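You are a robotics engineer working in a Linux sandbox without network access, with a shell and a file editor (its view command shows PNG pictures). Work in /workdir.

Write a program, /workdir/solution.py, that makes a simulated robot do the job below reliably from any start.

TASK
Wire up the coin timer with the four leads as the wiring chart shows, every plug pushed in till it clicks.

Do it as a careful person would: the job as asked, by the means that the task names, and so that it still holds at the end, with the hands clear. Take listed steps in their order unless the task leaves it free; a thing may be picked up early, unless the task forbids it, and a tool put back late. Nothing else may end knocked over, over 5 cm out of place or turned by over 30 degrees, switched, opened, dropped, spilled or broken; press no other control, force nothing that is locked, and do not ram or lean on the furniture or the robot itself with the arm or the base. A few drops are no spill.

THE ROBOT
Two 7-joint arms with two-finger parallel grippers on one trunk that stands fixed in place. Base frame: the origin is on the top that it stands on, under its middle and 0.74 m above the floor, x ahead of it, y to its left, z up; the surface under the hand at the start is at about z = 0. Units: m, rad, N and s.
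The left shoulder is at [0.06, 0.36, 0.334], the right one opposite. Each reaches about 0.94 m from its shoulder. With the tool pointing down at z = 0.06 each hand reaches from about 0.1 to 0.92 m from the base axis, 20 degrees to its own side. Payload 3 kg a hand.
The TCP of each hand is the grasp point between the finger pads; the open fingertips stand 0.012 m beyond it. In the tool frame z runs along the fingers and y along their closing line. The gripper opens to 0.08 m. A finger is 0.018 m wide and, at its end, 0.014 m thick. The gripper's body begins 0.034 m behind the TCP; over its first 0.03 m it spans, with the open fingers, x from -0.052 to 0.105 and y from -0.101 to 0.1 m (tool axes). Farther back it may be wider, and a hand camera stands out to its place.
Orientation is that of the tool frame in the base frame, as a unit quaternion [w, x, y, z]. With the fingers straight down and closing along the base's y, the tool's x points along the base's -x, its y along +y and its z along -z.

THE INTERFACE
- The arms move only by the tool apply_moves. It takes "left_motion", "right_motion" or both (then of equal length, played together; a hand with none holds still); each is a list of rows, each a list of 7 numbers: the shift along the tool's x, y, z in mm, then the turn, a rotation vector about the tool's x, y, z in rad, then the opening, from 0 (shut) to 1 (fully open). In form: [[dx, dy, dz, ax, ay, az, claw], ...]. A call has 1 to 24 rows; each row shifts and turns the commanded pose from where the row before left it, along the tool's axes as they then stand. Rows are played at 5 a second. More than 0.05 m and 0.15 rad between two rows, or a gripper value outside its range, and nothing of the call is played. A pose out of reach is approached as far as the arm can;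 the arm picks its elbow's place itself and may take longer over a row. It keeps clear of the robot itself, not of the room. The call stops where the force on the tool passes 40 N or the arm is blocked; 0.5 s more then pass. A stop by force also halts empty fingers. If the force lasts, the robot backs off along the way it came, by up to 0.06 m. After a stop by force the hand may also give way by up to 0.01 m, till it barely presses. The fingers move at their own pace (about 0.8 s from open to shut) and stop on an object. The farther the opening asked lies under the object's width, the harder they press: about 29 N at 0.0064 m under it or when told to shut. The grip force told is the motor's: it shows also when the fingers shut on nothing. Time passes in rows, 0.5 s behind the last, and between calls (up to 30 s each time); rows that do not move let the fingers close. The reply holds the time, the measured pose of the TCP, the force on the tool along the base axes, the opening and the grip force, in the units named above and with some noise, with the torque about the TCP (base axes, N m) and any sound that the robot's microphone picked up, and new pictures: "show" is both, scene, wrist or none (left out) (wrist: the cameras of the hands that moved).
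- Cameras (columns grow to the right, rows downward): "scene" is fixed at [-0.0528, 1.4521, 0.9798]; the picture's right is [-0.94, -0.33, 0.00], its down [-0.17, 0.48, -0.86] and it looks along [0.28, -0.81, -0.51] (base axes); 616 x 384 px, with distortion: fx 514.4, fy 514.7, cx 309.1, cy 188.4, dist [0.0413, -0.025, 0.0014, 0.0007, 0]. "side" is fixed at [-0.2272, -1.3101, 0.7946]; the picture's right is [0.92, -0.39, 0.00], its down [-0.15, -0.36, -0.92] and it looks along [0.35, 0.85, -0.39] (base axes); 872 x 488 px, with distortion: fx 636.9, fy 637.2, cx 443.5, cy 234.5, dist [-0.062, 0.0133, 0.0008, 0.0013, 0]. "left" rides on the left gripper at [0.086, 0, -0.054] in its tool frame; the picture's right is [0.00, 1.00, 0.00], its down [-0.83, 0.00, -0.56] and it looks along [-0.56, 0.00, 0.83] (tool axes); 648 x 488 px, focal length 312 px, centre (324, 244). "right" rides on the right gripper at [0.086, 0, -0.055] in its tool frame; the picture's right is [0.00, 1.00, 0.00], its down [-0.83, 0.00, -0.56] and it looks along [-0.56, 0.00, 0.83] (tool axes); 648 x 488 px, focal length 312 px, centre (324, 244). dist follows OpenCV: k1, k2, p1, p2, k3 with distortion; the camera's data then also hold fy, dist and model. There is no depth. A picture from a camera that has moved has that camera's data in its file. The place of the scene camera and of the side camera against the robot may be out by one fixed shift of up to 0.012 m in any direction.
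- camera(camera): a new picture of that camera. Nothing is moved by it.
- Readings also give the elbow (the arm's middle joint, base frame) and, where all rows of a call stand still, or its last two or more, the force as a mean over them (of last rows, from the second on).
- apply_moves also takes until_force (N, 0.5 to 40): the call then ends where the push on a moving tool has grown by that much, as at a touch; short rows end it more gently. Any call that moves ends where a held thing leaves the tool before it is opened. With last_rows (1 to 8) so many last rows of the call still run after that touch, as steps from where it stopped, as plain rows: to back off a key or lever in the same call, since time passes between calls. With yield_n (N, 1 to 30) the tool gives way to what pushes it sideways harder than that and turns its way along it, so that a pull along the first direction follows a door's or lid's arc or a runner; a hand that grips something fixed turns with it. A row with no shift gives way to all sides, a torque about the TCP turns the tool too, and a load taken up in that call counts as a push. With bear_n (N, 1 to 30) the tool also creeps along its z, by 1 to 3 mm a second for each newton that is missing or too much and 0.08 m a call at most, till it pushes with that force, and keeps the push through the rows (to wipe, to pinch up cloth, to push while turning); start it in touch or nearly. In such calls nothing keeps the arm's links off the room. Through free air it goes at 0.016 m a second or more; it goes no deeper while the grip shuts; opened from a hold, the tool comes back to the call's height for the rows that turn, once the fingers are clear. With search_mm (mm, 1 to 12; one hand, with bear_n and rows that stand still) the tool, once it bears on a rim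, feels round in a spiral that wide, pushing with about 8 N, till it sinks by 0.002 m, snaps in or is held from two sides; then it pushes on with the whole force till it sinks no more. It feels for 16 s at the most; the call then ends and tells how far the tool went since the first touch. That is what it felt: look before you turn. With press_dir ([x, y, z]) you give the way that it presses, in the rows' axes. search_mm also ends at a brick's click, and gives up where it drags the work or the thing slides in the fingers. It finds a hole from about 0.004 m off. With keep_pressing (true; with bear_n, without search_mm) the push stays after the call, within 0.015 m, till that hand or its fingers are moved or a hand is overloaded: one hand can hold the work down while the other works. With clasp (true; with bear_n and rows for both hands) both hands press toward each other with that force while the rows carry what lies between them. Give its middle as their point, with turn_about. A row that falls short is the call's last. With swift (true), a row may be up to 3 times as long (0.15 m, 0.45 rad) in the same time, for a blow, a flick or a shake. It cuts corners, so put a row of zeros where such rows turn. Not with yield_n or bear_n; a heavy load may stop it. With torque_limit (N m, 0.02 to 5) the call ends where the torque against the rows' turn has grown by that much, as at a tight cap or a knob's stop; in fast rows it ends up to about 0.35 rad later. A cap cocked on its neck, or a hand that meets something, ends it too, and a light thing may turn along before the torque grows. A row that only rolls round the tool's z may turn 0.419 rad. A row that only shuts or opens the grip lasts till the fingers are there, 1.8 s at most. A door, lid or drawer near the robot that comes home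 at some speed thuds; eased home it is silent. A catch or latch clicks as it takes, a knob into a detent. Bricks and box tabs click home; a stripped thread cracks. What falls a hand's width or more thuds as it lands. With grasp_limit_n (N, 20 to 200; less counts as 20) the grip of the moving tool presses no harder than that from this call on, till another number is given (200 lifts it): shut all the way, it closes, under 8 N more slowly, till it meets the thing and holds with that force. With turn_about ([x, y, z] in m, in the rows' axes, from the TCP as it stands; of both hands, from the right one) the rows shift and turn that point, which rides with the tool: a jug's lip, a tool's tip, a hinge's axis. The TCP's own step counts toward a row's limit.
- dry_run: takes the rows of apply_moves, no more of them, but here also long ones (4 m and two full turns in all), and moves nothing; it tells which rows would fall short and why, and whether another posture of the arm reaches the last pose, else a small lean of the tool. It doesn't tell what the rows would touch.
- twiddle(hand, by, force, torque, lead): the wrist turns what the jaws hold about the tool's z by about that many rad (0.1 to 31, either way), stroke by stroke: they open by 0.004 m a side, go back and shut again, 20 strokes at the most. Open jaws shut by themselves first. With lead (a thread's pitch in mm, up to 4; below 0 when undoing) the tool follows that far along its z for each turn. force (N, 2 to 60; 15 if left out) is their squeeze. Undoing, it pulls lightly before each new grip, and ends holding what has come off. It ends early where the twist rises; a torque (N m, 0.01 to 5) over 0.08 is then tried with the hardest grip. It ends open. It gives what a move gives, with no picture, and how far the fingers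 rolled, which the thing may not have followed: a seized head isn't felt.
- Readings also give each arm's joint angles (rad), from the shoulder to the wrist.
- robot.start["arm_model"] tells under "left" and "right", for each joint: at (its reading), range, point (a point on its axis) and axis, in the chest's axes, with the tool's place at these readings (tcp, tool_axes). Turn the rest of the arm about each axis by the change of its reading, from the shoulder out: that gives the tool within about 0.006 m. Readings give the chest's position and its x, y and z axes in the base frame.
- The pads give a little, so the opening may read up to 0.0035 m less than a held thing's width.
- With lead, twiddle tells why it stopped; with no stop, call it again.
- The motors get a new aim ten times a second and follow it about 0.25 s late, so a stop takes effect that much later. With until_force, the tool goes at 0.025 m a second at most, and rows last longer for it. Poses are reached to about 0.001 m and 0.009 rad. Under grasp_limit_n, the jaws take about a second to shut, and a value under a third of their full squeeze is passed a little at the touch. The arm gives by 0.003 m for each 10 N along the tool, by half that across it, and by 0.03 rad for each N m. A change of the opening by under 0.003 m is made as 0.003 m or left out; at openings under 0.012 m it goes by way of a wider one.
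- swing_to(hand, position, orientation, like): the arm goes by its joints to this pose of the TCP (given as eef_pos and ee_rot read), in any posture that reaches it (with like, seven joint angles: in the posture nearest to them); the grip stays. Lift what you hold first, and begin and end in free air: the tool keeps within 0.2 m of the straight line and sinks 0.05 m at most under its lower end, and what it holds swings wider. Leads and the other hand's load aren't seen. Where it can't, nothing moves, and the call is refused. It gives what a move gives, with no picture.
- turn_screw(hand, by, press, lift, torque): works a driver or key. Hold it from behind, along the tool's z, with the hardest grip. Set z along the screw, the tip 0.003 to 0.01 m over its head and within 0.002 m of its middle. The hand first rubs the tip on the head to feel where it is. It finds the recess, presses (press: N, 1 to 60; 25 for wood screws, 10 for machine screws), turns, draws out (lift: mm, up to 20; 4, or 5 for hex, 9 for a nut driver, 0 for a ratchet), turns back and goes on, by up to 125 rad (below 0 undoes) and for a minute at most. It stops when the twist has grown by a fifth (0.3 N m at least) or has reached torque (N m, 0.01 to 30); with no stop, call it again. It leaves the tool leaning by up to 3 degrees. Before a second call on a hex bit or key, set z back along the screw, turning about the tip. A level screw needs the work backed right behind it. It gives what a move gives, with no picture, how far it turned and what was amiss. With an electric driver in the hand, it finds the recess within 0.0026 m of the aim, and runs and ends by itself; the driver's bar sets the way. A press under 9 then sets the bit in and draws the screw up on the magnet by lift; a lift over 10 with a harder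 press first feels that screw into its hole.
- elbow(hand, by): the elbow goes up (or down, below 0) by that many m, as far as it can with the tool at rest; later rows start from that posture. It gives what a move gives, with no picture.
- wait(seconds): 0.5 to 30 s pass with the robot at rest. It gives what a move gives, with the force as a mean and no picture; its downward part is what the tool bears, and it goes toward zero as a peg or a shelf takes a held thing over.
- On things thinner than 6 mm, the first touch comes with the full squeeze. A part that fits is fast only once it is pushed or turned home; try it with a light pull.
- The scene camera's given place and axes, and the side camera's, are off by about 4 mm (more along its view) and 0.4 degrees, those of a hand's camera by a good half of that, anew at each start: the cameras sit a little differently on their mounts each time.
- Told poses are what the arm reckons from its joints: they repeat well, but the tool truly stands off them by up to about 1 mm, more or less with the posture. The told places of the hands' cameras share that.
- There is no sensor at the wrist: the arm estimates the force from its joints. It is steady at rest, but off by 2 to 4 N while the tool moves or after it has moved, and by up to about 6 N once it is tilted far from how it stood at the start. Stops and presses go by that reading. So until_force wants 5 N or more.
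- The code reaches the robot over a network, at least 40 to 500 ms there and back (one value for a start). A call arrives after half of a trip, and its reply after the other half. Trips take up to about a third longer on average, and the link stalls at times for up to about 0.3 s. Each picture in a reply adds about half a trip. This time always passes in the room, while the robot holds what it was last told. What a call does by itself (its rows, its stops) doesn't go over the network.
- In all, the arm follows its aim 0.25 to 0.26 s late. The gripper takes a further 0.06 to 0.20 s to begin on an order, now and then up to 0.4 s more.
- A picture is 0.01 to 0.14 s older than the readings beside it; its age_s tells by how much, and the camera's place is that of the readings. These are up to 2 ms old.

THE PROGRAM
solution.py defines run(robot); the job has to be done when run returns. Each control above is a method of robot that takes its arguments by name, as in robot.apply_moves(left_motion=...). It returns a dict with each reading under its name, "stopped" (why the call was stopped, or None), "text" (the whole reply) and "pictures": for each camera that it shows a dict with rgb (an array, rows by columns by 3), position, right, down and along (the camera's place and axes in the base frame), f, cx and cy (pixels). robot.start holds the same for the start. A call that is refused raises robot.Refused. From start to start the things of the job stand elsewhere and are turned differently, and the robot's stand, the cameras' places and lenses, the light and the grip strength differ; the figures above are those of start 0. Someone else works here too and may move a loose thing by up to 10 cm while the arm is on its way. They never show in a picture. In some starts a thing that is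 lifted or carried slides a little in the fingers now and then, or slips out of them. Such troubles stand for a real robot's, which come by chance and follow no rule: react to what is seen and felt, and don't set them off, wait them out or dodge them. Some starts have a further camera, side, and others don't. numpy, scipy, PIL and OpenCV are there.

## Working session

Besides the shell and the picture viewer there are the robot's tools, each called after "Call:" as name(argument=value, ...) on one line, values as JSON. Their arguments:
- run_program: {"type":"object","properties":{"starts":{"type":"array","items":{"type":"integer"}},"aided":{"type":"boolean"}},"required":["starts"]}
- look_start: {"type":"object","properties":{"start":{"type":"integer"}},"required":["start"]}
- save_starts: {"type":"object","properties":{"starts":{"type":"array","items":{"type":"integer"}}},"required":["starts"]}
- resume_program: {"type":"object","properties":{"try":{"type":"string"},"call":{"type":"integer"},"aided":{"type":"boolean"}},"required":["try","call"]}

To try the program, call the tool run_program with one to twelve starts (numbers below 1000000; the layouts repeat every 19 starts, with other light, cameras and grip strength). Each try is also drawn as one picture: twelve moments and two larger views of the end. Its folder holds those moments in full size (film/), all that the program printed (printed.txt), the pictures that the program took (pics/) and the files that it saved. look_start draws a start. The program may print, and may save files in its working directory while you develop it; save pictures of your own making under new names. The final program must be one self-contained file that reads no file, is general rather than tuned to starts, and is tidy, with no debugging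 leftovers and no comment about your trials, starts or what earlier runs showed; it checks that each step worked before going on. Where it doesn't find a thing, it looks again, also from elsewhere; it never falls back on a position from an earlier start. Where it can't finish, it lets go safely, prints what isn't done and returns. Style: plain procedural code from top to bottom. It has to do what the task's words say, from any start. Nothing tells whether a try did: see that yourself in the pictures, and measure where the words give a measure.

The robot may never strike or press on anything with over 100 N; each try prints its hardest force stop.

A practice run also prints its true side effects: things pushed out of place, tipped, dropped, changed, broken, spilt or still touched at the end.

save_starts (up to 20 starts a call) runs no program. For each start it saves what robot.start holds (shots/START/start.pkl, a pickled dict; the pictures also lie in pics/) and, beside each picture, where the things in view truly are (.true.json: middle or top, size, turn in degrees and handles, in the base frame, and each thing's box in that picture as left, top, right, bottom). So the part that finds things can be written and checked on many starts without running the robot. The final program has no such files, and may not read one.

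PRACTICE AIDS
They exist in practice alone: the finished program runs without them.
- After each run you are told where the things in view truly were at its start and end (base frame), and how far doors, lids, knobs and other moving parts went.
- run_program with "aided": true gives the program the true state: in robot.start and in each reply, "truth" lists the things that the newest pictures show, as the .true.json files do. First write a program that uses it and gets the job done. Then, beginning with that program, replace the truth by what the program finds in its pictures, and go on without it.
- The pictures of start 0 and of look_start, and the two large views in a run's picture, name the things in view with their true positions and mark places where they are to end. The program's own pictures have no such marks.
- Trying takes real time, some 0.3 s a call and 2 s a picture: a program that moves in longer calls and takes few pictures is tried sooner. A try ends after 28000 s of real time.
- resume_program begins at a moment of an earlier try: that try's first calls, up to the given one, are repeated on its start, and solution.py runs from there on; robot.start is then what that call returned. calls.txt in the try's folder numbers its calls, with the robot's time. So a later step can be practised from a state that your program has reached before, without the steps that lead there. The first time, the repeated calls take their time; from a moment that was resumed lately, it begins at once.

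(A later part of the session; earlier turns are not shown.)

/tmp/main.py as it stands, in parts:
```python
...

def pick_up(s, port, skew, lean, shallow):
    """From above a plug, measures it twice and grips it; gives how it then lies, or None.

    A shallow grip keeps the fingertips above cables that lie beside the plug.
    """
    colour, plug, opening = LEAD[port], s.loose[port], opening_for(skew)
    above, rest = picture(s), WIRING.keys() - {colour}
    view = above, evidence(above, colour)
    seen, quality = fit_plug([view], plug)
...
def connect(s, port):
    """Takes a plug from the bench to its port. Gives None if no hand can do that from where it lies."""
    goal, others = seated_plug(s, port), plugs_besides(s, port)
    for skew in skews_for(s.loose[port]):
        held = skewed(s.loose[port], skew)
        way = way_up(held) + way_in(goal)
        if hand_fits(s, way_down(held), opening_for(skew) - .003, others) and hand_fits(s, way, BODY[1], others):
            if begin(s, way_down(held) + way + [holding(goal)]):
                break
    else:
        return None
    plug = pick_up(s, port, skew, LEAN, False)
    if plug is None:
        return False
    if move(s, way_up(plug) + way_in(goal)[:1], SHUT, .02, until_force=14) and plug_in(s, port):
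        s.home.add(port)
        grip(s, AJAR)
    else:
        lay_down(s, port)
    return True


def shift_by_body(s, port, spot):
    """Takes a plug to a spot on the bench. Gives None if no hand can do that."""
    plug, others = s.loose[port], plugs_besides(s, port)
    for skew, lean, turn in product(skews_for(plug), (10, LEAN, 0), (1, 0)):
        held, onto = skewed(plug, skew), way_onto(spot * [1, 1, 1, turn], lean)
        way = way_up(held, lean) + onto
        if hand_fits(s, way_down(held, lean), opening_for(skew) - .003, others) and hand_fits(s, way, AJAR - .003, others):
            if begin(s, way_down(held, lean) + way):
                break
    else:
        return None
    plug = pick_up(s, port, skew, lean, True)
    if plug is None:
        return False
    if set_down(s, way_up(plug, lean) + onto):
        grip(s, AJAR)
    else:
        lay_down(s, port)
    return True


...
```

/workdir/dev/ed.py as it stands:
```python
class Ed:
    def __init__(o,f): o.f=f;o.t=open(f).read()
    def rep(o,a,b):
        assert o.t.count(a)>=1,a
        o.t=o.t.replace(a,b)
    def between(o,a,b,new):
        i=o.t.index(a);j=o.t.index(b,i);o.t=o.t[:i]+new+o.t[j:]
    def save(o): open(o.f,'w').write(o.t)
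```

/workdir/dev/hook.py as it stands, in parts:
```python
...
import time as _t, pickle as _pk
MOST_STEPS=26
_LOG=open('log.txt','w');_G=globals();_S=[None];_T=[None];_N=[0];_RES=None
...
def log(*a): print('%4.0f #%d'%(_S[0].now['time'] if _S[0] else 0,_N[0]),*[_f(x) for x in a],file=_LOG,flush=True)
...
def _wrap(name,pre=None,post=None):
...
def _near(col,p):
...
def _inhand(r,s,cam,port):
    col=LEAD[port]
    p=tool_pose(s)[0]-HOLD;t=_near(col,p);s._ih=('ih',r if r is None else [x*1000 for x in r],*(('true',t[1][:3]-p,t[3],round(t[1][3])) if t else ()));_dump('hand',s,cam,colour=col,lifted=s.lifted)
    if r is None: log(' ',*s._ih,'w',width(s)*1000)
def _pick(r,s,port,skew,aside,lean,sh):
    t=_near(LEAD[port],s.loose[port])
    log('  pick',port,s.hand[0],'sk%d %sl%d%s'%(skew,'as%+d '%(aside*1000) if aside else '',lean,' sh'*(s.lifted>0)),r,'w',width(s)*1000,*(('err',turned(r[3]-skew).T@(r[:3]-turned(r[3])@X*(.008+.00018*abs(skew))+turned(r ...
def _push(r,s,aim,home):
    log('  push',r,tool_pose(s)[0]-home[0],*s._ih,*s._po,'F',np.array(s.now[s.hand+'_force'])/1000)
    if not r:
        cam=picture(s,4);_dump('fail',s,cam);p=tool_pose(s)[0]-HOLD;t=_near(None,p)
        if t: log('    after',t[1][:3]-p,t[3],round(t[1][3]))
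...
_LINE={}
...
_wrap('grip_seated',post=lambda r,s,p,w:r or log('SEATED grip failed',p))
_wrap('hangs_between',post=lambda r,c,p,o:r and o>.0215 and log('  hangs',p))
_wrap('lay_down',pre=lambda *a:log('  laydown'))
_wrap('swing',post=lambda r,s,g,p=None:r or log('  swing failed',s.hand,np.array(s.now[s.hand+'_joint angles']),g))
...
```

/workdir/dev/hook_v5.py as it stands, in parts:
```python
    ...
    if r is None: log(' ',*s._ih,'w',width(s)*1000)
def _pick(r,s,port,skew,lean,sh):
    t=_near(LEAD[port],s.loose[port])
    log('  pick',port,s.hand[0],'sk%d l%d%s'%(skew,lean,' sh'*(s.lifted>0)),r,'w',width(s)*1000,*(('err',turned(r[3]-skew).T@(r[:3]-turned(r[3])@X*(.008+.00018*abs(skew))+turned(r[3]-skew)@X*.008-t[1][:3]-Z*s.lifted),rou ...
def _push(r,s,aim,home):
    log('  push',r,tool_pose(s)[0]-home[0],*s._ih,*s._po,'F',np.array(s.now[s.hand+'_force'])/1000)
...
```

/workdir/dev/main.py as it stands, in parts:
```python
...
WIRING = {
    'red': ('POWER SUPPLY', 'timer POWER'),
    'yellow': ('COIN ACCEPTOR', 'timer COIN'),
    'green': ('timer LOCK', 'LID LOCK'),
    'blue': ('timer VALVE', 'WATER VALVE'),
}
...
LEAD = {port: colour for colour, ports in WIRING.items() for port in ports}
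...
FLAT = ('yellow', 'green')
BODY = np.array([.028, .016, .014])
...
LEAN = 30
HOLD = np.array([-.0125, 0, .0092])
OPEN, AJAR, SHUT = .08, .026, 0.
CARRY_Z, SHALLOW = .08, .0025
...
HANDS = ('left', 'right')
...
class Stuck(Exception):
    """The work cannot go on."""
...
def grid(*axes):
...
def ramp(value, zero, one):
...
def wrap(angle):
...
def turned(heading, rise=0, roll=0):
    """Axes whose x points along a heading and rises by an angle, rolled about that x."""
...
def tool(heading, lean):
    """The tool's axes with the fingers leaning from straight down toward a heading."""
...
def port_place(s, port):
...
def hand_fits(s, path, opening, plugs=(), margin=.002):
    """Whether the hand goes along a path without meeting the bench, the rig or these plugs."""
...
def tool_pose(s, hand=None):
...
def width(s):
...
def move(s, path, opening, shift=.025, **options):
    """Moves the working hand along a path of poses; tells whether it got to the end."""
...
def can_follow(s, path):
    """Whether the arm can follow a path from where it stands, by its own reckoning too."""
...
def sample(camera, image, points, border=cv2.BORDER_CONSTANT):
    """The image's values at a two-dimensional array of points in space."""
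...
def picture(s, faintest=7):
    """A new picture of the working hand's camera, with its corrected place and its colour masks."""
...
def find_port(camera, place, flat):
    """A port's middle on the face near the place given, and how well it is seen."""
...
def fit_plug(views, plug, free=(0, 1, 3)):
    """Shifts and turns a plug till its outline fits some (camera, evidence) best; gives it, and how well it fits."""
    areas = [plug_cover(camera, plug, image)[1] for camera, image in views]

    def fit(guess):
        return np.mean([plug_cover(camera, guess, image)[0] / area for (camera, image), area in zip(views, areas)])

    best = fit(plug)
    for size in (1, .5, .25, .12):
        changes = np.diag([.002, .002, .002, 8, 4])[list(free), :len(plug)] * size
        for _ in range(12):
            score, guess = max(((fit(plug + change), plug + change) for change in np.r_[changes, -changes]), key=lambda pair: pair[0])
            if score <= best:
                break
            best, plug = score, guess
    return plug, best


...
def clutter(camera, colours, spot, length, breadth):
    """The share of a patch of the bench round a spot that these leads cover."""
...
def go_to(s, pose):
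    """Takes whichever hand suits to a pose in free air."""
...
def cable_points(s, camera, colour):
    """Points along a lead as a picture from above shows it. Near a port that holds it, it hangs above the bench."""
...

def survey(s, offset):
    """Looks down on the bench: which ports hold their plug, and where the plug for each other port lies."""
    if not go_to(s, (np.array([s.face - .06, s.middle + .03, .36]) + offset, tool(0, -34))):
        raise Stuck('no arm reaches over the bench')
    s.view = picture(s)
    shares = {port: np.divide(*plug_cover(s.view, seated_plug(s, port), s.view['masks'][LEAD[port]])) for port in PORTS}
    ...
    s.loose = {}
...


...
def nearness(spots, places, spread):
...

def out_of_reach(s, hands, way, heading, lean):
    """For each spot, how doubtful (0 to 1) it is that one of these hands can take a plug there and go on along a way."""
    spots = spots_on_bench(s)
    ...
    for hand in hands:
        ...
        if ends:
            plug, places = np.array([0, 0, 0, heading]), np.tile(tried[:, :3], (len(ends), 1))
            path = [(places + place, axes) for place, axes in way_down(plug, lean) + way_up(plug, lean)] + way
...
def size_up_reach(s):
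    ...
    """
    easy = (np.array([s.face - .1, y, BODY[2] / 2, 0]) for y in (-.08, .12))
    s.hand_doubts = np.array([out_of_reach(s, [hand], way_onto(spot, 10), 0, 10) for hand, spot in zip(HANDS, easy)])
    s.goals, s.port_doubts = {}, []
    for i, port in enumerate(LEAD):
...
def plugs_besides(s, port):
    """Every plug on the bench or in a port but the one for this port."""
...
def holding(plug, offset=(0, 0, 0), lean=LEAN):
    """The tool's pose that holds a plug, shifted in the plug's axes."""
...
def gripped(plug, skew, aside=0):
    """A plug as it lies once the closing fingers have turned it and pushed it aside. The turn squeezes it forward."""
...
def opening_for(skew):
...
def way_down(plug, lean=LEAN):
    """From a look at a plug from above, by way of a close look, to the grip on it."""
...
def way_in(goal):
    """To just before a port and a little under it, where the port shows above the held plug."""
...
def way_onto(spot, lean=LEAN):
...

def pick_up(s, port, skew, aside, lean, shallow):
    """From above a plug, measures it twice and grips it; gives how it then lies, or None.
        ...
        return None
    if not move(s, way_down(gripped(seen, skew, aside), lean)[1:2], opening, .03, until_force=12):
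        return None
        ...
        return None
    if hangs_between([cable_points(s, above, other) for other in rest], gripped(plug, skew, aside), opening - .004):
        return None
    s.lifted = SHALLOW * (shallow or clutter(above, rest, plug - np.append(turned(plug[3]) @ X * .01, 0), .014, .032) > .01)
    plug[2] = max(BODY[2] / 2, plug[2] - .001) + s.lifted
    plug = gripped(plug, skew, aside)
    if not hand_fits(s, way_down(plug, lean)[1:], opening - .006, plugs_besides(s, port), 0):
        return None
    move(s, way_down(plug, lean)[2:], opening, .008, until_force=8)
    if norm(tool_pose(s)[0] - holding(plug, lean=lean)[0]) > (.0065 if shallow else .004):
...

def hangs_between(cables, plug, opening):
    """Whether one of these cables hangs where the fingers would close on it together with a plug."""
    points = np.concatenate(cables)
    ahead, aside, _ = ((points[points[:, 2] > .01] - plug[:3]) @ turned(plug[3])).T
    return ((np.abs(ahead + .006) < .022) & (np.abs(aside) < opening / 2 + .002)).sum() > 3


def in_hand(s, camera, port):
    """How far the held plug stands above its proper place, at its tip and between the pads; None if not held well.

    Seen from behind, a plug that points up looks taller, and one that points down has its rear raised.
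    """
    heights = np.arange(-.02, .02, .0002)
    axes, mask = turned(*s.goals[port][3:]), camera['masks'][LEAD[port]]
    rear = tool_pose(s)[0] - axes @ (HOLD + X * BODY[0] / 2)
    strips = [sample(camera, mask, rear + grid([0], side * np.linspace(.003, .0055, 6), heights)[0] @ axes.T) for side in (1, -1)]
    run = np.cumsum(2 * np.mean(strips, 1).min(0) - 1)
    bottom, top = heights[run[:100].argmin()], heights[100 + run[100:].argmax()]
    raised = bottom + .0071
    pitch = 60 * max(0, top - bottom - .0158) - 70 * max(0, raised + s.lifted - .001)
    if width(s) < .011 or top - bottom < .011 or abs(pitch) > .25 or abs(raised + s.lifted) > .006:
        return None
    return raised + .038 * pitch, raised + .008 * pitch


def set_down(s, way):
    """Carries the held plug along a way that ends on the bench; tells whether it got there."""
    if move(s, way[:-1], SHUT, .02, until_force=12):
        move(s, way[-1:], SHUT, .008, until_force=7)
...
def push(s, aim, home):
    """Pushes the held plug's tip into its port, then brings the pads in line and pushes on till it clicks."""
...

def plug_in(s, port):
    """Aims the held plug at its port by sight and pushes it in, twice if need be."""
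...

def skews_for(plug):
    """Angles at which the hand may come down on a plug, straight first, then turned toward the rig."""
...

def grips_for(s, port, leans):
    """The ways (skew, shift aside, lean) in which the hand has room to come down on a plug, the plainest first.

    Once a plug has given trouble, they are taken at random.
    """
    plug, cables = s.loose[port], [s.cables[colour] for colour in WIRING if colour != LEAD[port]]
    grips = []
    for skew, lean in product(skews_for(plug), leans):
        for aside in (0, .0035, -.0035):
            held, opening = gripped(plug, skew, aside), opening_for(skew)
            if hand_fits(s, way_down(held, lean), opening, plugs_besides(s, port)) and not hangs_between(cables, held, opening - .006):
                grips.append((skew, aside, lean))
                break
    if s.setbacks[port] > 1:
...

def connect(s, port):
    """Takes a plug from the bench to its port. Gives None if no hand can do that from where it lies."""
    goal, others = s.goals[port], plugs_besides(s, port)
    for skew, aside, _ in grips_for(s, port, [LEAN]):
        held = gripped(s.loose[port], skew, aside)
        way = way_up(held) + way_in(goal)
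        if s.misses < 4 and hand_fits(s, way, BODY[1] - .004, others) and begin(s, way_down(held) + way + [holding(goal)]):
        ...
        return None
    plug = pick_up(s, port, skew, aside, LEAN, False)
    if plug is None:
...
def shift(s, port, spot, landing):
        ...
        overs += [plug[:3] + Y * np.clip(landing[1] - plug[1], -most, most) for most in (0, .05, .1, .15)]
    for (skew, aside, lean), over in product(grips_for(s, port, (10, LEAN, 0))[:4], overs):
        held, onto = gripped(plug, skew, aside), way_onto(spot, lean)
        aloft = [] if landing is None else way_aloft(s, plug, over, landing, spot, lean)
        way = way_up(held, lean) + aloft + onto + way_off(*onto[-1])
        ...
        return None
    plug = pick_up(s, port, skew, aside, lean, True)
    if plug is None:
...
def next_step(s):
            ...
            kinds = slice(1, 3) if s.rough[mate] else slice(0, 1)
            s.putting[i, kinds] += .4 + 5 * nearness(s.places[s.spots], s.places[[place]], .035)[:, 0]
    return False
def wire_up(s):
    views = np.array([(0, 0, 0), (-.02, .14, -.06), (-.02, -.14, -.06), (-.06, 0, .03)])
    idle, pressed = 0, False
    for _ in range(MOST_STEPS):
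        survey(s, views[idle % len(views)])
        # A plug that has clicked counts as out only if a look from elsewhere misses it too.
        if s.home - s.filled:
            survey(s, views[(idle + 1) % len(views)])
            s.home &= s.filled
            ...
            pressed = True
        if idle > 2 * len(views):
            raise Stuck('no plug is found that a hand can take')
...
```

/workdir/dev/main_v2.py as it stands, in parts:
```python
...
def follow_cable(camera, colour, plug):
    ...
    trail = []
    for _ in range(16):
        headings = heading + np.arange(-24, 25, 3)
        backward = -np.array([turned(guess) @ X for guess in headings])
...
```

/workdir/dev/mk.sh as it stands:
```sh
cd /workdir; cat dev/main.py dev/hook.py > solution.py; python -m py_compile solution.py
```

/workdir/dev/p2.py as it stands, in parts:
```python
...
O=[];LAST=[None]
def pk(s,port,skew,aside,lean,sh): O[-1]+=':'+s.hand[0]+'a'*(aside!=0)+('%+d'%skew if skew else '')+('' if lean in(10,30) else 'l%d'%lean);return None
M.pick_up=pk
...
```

View /workdir/dev/s.png

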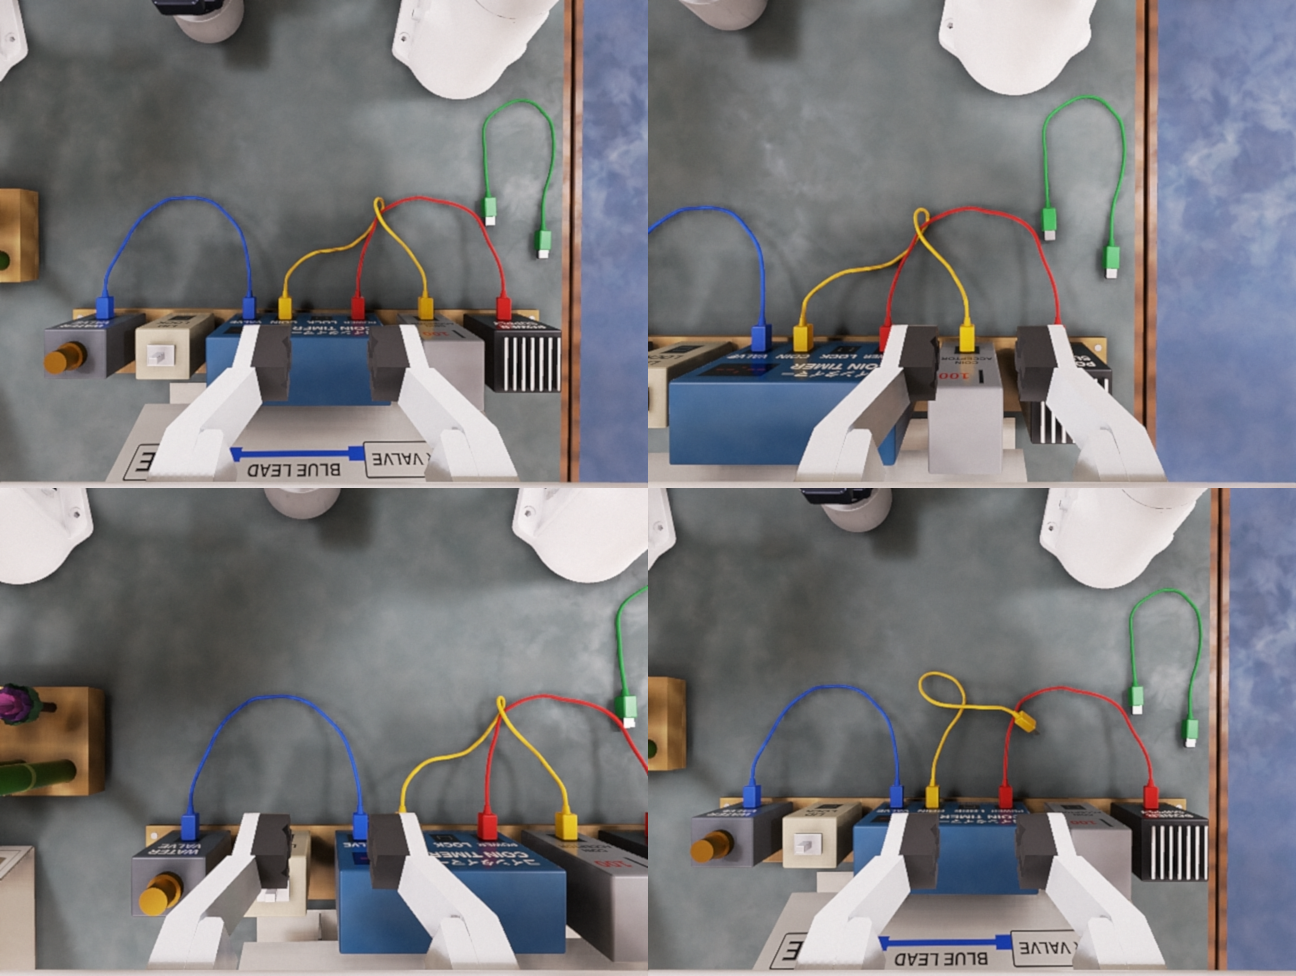

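```bash
cd /workdir/dev; grep -A12 "#33[89] \|#34[0-9] " /workdir/runs/023_start8/log.txt | cut -c1-200 | tail -8; grep "#12[6-9] \|#13[0-8] " /workdir/runs/023_start8/log.txt | cut -c1-250; python - <<'E'
from ed import Ed
e=Ed('main.py')
e.between("def in_hand(","def set_down(",'''def in_hand(s, camera, port):
    """How far the held plug's middle stands above its proper place, and its pitch (rad); None if not held well.

    Seen from behind, a plug that points up shows its top. One that points down has its rear raised and shows its underside.
    """
    heights = np.arange(-.02, .02, .0002)
    axes, mask = turned(*s.goals[port][3:]), camera['masks'][LEAD[port]]
    rear = tool_pose(s)[0] - axes @ (HOLD + X * BODY[0] / 2)
    strips = [sample(camera, mask, rear + grid([0], side * np.linspace(.003, .0055, 6), heights)[0] @ axes.T) for side in (1, -1)]
    run = np.cumsum(2 * np.mean(strips, 1).min(0) - 1)
    bottom, top = heights[run[:100].argmin()], heights[100 + run[100:].argmax()]
    raised, tall = bottom + .0071, top - bottom
    down = ramp(raised + s.lifted, .0015, .003)
    underside = down * max(0, tall - .0134)
    pitch = 60 * (1 - down) * max(0, tall - .0158) - 50 * max(0, raised + s.lifted - .0006) - 38 * underside
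    if width(s) < .011 or tall < .011 or not -.38 < pitch < .25 or abs(raised + s.lifted) > .007:
        return None
    return raised + underside + .014 * pitch, pitch


''')
e.between("def plug_in(","def skews_for(",'''def seating(goal, height, rise):
    """The tool's pose that holds a plug in its port, lower by a height and pitched up by an angle (rad)."""
    place, axes = holding(np.array([0, 0, -height, 0, np.degrees(rise)]))
    return goal[:3] + turned(*goal[3:]) @ place, turned(*goal[3:]) @ axes


def plug_in(s, port):
    """Aims the held plug at its port by sight and pushes it in, twice if need be."""
    colour, goal = LEAD[port], s.goals[port].copy()
    for _ in range(2):
        if not move(s, way_in(goal)[1:], SHUT, .008, until_force=14):
            return False
        camera = picture(s, 4)
        held = in_hand(s, camera, port)
        if held is None:
            return False
        middle, quality = find_port(camera, port_place(s, port), colour in FLAT)
        if quality > .3:
            goal[1:3] = middle[1:]
        # A plug that points down is levelled, as far as there is room to lean the hand.
        (raised, pitch), tip = held, .012 if colour in FLAT else .009
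        for rise in np.array([1, .5, 0]) * np.clip(-pitch - .04, 0, .22):
            aim, home = (seating(goal, raised + lever * (pitch + rise), rise) for lever in (.024, -.006))
            way = [(aim[0] - X * (tip + gap), aim[1]) for gap in (.009, .005)]
            if not rise or (hand_fits(s, way + [home], BODY[1] - .004, plugs_besides(s, port)) and can_follow(s, way + [home])):
                break
        move(s, way, SHUT, .008, until_force=14)
        if push(s, aim, home):
            return True
        place, axes = tool_pose(s)
        move(s, [(place - X * .02, axes)], SHUT, .006)
    return False


''')
# aside chosen at the close look
e.rep("def pick_up(s, port, skew, aside, lean, shallow):","def pick_up(s, port, skew, lean, shallow):")
e.rep("way_down(gripped(seen, skew, aside), lean)[1:2]","way_down(gripped(seen, skew), lean)[1:2]")
e.between("    if hangs_between([cable_points(s, above, other)","    move(s, way_down(plug, lean)[2:]",'''    s.lifted = SHALLOW * (shallow or clutter(above, rest, plug - np.append(turned(plug[3]) @ X * .01, 0), .014, .032) > .01)
    plug[2] = max(BODY[2] / 2, plug[2] - .001) + s.lifted
    plug = free_grip(s, port, plug, skew, lean, [cable_points(s, above, other) for other in rest], .006)
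    if plug is None:
        return None
''')
e.between("def hangs_between(","def in_hand(",'''def hangs_between(cables, plug, opening):
    """Whether one of these cables hangs where the fingers would close on it together with a plug."""
    points = np.concatenate(cables)
    ahead, aside, _ = ((points[points[:, 2] > .01] - plug[:3]) @ turned(plug[3])).T
    return ((np.abs(ahead + .006) < .022) & (np.abs(aside) < opening / 2 + .002)).sum() > 3


def free_grip(s, port, plug, skew, lean, cables, leeway=0):
    """The plug as gripped by a hand that keeps off the other leads, a little to one side if need be; or None."""
    opening = opening_for(skew)
    for spare, aside in product({0, leeway}, (0, .0035, -.0035)):
        held = gripped(plug, skew, aside)
        if hand_fits(s, way_down(held, lean), opening - spare, plugs_besides(s, port), .002 - spare / 3):
            if not hangs_between(cables, held, opening - .005):
                return held
    return None


'''.replace("{0, leeway}","np.unique([0, leeway])"))
e.between("def grips_for(","def connect(",'''def grips_for(s, port, leans):
    """The ways (skew, lean, plug as gripped) in which the hand has room to come down on a plug, the plainest first.

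    Once a plug has given trouble, they are taken at random.
    """
    plug, cables = s.loose[port], [s.cables[colour] for colour in WIRING if colour != LEAD[port]]
    grips = [(skew, lean, free_grip(s, port, plug, skew, lean, cables)) for skew, lean in product(skews_for(plug), leans)]
    if s.setbacks[port] > 1:
        s.dice.shuffle(grips)
    return [way for way in grips if way[2] is not None]


''')
e.rep("""    for skew, aside, _ in grips_for(s, port, [LEAN]):
        held = gripped(s.loose[port], skew, aside)
""","""    for skew, _, held in grips_for(s, port, [LEAN]):
""")
e.rep("pick_up(s, port, skew, aside, LEAN, False)","pick_up(s, port, skew, LEAN, False)")
e.rep("""    for (skew, aside, lean), over in product(grips_for(s, port, (10, LEAN, 0))[:4], overs):
        held, onto = gripped(plug, skew, aside), way_onto(spot, lean)
""","""    for (skew, lean, held), over in product(grips_for(s, port, (10, LEAN, 0))[:4], overs):
        onto = way_onto(spot, lean)
""")
e.rep("pick_up(s, port, skew, aside, lean, True)","pick_up(s, port, skew, lean, True)")
# reach with a margin
e.rep('''def out_of_reach(s, hands, way, heading, lean):
    """For each spot, how doubtful (0 to 1) it is that one of these hands can take a plug there and go on along a way."""''','''def out_of_reach(s, hands, way, heading, lean, beyond=0):
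    """For each spot, how doubtful (0 to 1) it is that one of these hands can take a plug there and go on along a way.

    It may have to reach some way beyond the spot, to the left.
    """''')
e.rep("np.tile(tried[:, :3], (len(ends), 1))","np.tile(tried[:, :3] + Y * beyond, (len(ends), 1))")
e.rep("""    easy = (np.array([s.face - .1, y, BODY[2] / 2, 0]) for y in (-.08, .12))
    s.hand_doubts = np.array([out_of_reach(s, [hand], way_onto(spot, 10), 0, 10) for hand, spot in zip(HANDS, easy)])
""","""    s.hand_doubts = np.array([out_of_reach(s, [hand], way_onto(np.array([s.face - .1, easy, BODY[2] / 2, 0]), 10), 0, 10, beyond)
                              for hand, easy, beyond in (('left', -.08, .02), ('right', .12, .04))])
""")
e.rep("+= .4 + 5 * nearness(s.places[s.spots]","+= 1 + 5 * nearness(s.places[s.spots]")
e.rep("    for _ in range(12):\n        _, (i, place, mate)","    for _ in range(16):\n        _, (i, place, mate)")
e.rep('''def survey(s, offset):
    """Looks down on the bench: which ports hold their plug, and where the plug for each other port lies."""
    if not go_to(s, (np.array([s.face - .06, s.middle + .03, .36]) + offset, tool(0, -34))):
        raise Stuck('no arm reaches over the bench')
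''','''def survey(s, turn):
    """Looks down on the bench: which ports hold their plug, and where the plug for each other port lies.

    The views are taken in turn. Each shows all the ports, with the fingers out of the way.
    """
    views = np.roll([(-.06, .03, .36), (-.06, -.07, .35), (-.06, .12, .36), (-.07, .03, .42)], -turn, 0)
    if not any(go_to(s, (view + [s.face, s.middle, 0], tool(0, -34))) for view in views):
        raise Stuck('no arm reaches over the bench')
''')
e.rep("""    views = np.array([(0, 0, 0), (-.02, .14, -.06), (-.02, -.14, -.06), (-.06, 0, .03)])
""","")
e.rep("survey(s, views[idle % len(views)])","survey(s, idle)")
e.rep("survey(s, views[(idle + 1) % len(views)])","survey(s, idle + 1)")
e.rep("idle > 2 * len(views)","idle > 8")
e.save()
e=Ed('hook.py')
e.between("def _pick(","def _push(",'''def _pick(r,s,port,skew,lean,sh):
    t=_near(LEAD[port],s.loose[port])
    log('  pick',port,s.hand[0],'sk%d l%d%s'%(skew,lean,' sh'*(s.lifted>0)),r,'w',width(s)*1000,*(('err',turned(r[3]-skew).T@(r[:3]-turned(r[3])@X*(.008+.00018*abs(skew))+turned(r[3]-skew)@X*.008-t[1][:3]-Z*s.lifted),round(wrap(r[3]-skew-t[1][3]))) if r is not None and t else ('line',_LINE.get('pick_up'),t)))
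''')
e.rep("[x*1000 for x in r]","[r[0]*1000,round(90+r[1]*57.3)]")
e.rep("log('  push',r,tool_pose(s)[0]-home[0],","log('  push',r,tool_pose(s)[0]-home[0],'lean%.0f'%np.degrees(np.arcsin(home[1][0,2])),")
e.rep("_wrap('hangs_between',post=lambda r,c,p,o:r and o>.0215 and log('  hangs',p))\n","")
e.rep("MOST_STEPS=26","MOST_STEPS=32")
e.save()
e=Ed('p2.py')
e.rep("def pk(s,port,skew,aside,lean,sh): O[-1]+=':'+s.hand[0]+'a'*(aside!=0)+","def pk(s,port,skew,lean,sh): O[-1]+=':'+s.hand[0]+")
e.save()
E
rm /tmp/reach6_*; sed -n '/^def pick_up/,/^def lies/p' main.py | cat -n | sed -n 12,34p; (OMP_NUM_THREADS=1 python p2.py 0 1 2 3 4 6 7 9 11 > /tmp/a.txt 2>&1 & OMP_NUM_THREADS=1 python p2.py 5 12 13 15 18 8 10 17 > /tmp/b.txt 2>&1; wait); cat /tmp/a.txt /tmp/b.txt | cut -c1-420
```

```text
 770 #338   push True [1.5 -0.0 -1.5] ih (-2.82 2.01) true [-2.0 -0.3 1.4] 80 0 port [0.0 0.5 -2.0] 0.654 F [-3.1 1.2 2.3]
 778 #343 SURVEY@339 home 8 / stack rybg r>y:6 y>r:25 y>g:6 g>y:13 g>b:8
 778 #343    odd (y [17 163 -3] z41 92 15)
 782 #347   ! apply  row 13 (right hand): FORCE  (-1 -1.2 1.4)
 789 #347 SEATED grip failed rL
 914 #413 SURVEY@409 home 8 / stack rybg r>y:8 y>r:26 y>g:7 g>y:13 g>b:10
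 914 #413 END real 1.72e+03 cpu 68.4 
 295 #131   pick rR r sk0 l30 [107 1 -17] w 14.9 err [-1.3 0.2 0.0] 0
 306 #136   ! apply  row 4 (right hand): FORCE  (-0.8 -1.5 1.9)
 307 #137   ! apply srch row 5 (right hand): it sank and bears again, or is held from two sides : [0.0079, -0.0003, 0.0009] heard: snap (-0.1 -1.8 -0.4)
 311 #137   push True [-1.1 -0.4 1.0] ih (-1.1 -1.1) true [0.5 0.1 -0.4] 90 0 port [0.0 -0.5 -1.0] 0.657 F [-0.1 -1.8 -0.4]
    12	    if not move(s, way_down(gripped(seen, skew), lean)[1:2], opening, .03, until_force=12):
    13	        return None
    14	    close = picture(s)
    15	    plug, _ = fit_plug([view, (close, evidence(close, colour))], seen, free=(0, 1, 2, 3))
    16	    if np.divide(*plug_cover(close, plug, evidence(close, colour))) < .45 or lies_across(above, rest, plug):
    17	        return None
    18	    s.lifted = SHALLOW * (shallow or clutter(above, rest, plug - np.append(turned(plug[3]) @ X * .01, 0), .014, .032) > .01)
    19	    plug[2] = max(BODY[2] / 2, plug[2] - .001) + s.lifted
    20	    plug = free_grip(s, port, plug, skew, lean, [cable_points(s, above, other) for other in rest], .006)
    21	    if plug is None:
    22	        return None
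    23	    move(s, way_down(plug, lean)[2:], opening, .008, until_force=8)
    24	    if norm(tool_pose(s)[0] - holding(plug, lean=lean)[0]) > (.0065 if shallow else .004):
    25	        return None
    26	    grip(s, SHUT)
    27	    if not .011 < width(s) < BODY[1]:
    28	        grip(s, opening)
    29	        return None
    30	    return plug
    31	
    32	
    33	def lies_across(camera, colours, plug):
0 n11 rygb bR:l bL:l rL(100,150)~(125,0):r gR(100,-162)~(125,-50):r rR:r rL:r yL(75,125)~(125,12):r yR:r yL:r gL:r gR:r hops 54 12s
1 n11 yrbg bR(100,-175):l bL:l bR:l gR(75,-125)~(125,-12):r rR:r rL:r gL:r gR:r yL(100,162)~(125,50):r yR:r yL:r hops 55 14s
2 n12 gyrb bR(100,-150):r bL:r bR:r rL(75,162):r rR:r rL:r yL(75,125)~(125,12):r gR(100,-150)~(125,-38):r yR:r yL:r gL:r gR:r hops 50 15s
3 n10 bygr rR:r rL:r yL(100,138)~(125,25):r bR:l bL:l-12 yR:r yL:r gL(100,-50)~(125,-162):r gR:r gL:r hops 55 10s
4 n11 rbyg yL(100,-200):l+12 bL:l gL(150,-50)~(175,-200):r bR:l rR:l rL:r gR:l gL:l yL(100,162)~(125,50):r yR:r yL:r hops 88 16s
6 n11 bryg bR(75,-150):r bL:r bR:l gR(75,-125)~(125,-12):r rR:r rL:r gL:r gR:r xyL(100,162)~(125,50) yL(125,62)~(150,-50):ll0 yR:l yL:r hops 78 25s
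7 n12 rybg bR(75,-150):l bL:r bR:l rL(100,150):r rR:r rL:r yL(75,125)~(125,12):r yR:r yL:r gR(100,-162)~(125,-50):r gL:r gR:r hops 71 16s
9 n12 gybr rL(100,150):r rR:r rL:r bR(100,-150):r bL:r bR:r gR(75,-125)~(125,25):r gL:r gR:r yL(100,162)~(125,50):r yR:r yL:r hops 51 16s
11 n12 rbgy yL(175,-175):l yL(100,-200):l bL:l bR:l gR(75,-125)~(125,-12):r rR:r rL:r gL:r gR:r yL(100,162)~(125,50):r yR:r yL:r hops 61 19s
5 n11 ybgr rL:r rR:r bR(100,-150)~(125,0):r bL:r bR:r yR(125,-50)~(150,62):r-24 yR:r yL:r+12 gR(100,-162)~(125,-50):r gL:r gR:r hops 47 10s
12 n12 gryb yL(200,-138):l bR:l-12 bL:l rL(75,150)~(125,0):r rR:r rL:r yL(75,125)~(125,-25):r yR:r yL:r gR(100,-162)~(125,-50):r-12 gL:r gR:r hops 56 11s
13 n12 brgy yL(150,-88):r rR:r rL:r bR(100,-150)~(125,0):r bL:r bR:l yL(75,125)~(125,-25):r yR:r yL:r gR(100,-162)~(125,-50):r gL:r gR:r hops 59 10s
15 n10 ygbr rL:r rR:r+24 yL(75,150)~(125,38):r yR:r yL:r bL:r bR:l gR(100,-162)~(125,-50):r+12l0 gL:r gR:r hops 53 13s
18 n11 yrgb bL:r bR:l rL(75,150)~(125,0):r rR:r rL:r yL(75,125)~(125,-25):r yR:r yL:r gR(100,-162)~(125,-50):r gL:r gR:r hops 54 9s
8 n11 ygrb bL:r bR:r-12 rL(100,150)~(125,0):r rR:r+12 rL:r yL(50,112)~(125,-38):r yR:r yL:r xgL(50,13)~(125,-138) gR(100,-162)~(125,-50):r gL:r gR:r hops 45 10s
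10 n12 bgry gR(150,238):r rL(150,162)~(175,13):r yL(50,50)~(125,-100):l yR:l yL:l bL:l bR:l gR(100,-162)~(125,-50):r rR:r rL:r gL:r gR:l hops 71 21s
17 n15 bgyr xrR(100,238)~(125,350) xrL(125,-100)~(150,-250) xgR(75,212)~(125,325) rR(50,62):r yL(175,-188):l gR(75,-100)~(125,50):r gL:r gR:l rL:r rR:r+12 yL(50,-188):l xyL(75,162)~(125,50) xyL(125,112)~(150,0) xyL(50,212)~(125,62) xyL(50,125)~(125,-25) xyL(125,162)~(150,50) yL(75,50)~(125,-100):l yR(75,-100):l yR:l yL:l bL(75,-75)~(125,-188):l bR:l bL:l hops 90 59s
```

```bash
cd /workdir/dev; cp main.py main_v8.py; sh mk.sh
```

```text
(no output)
```

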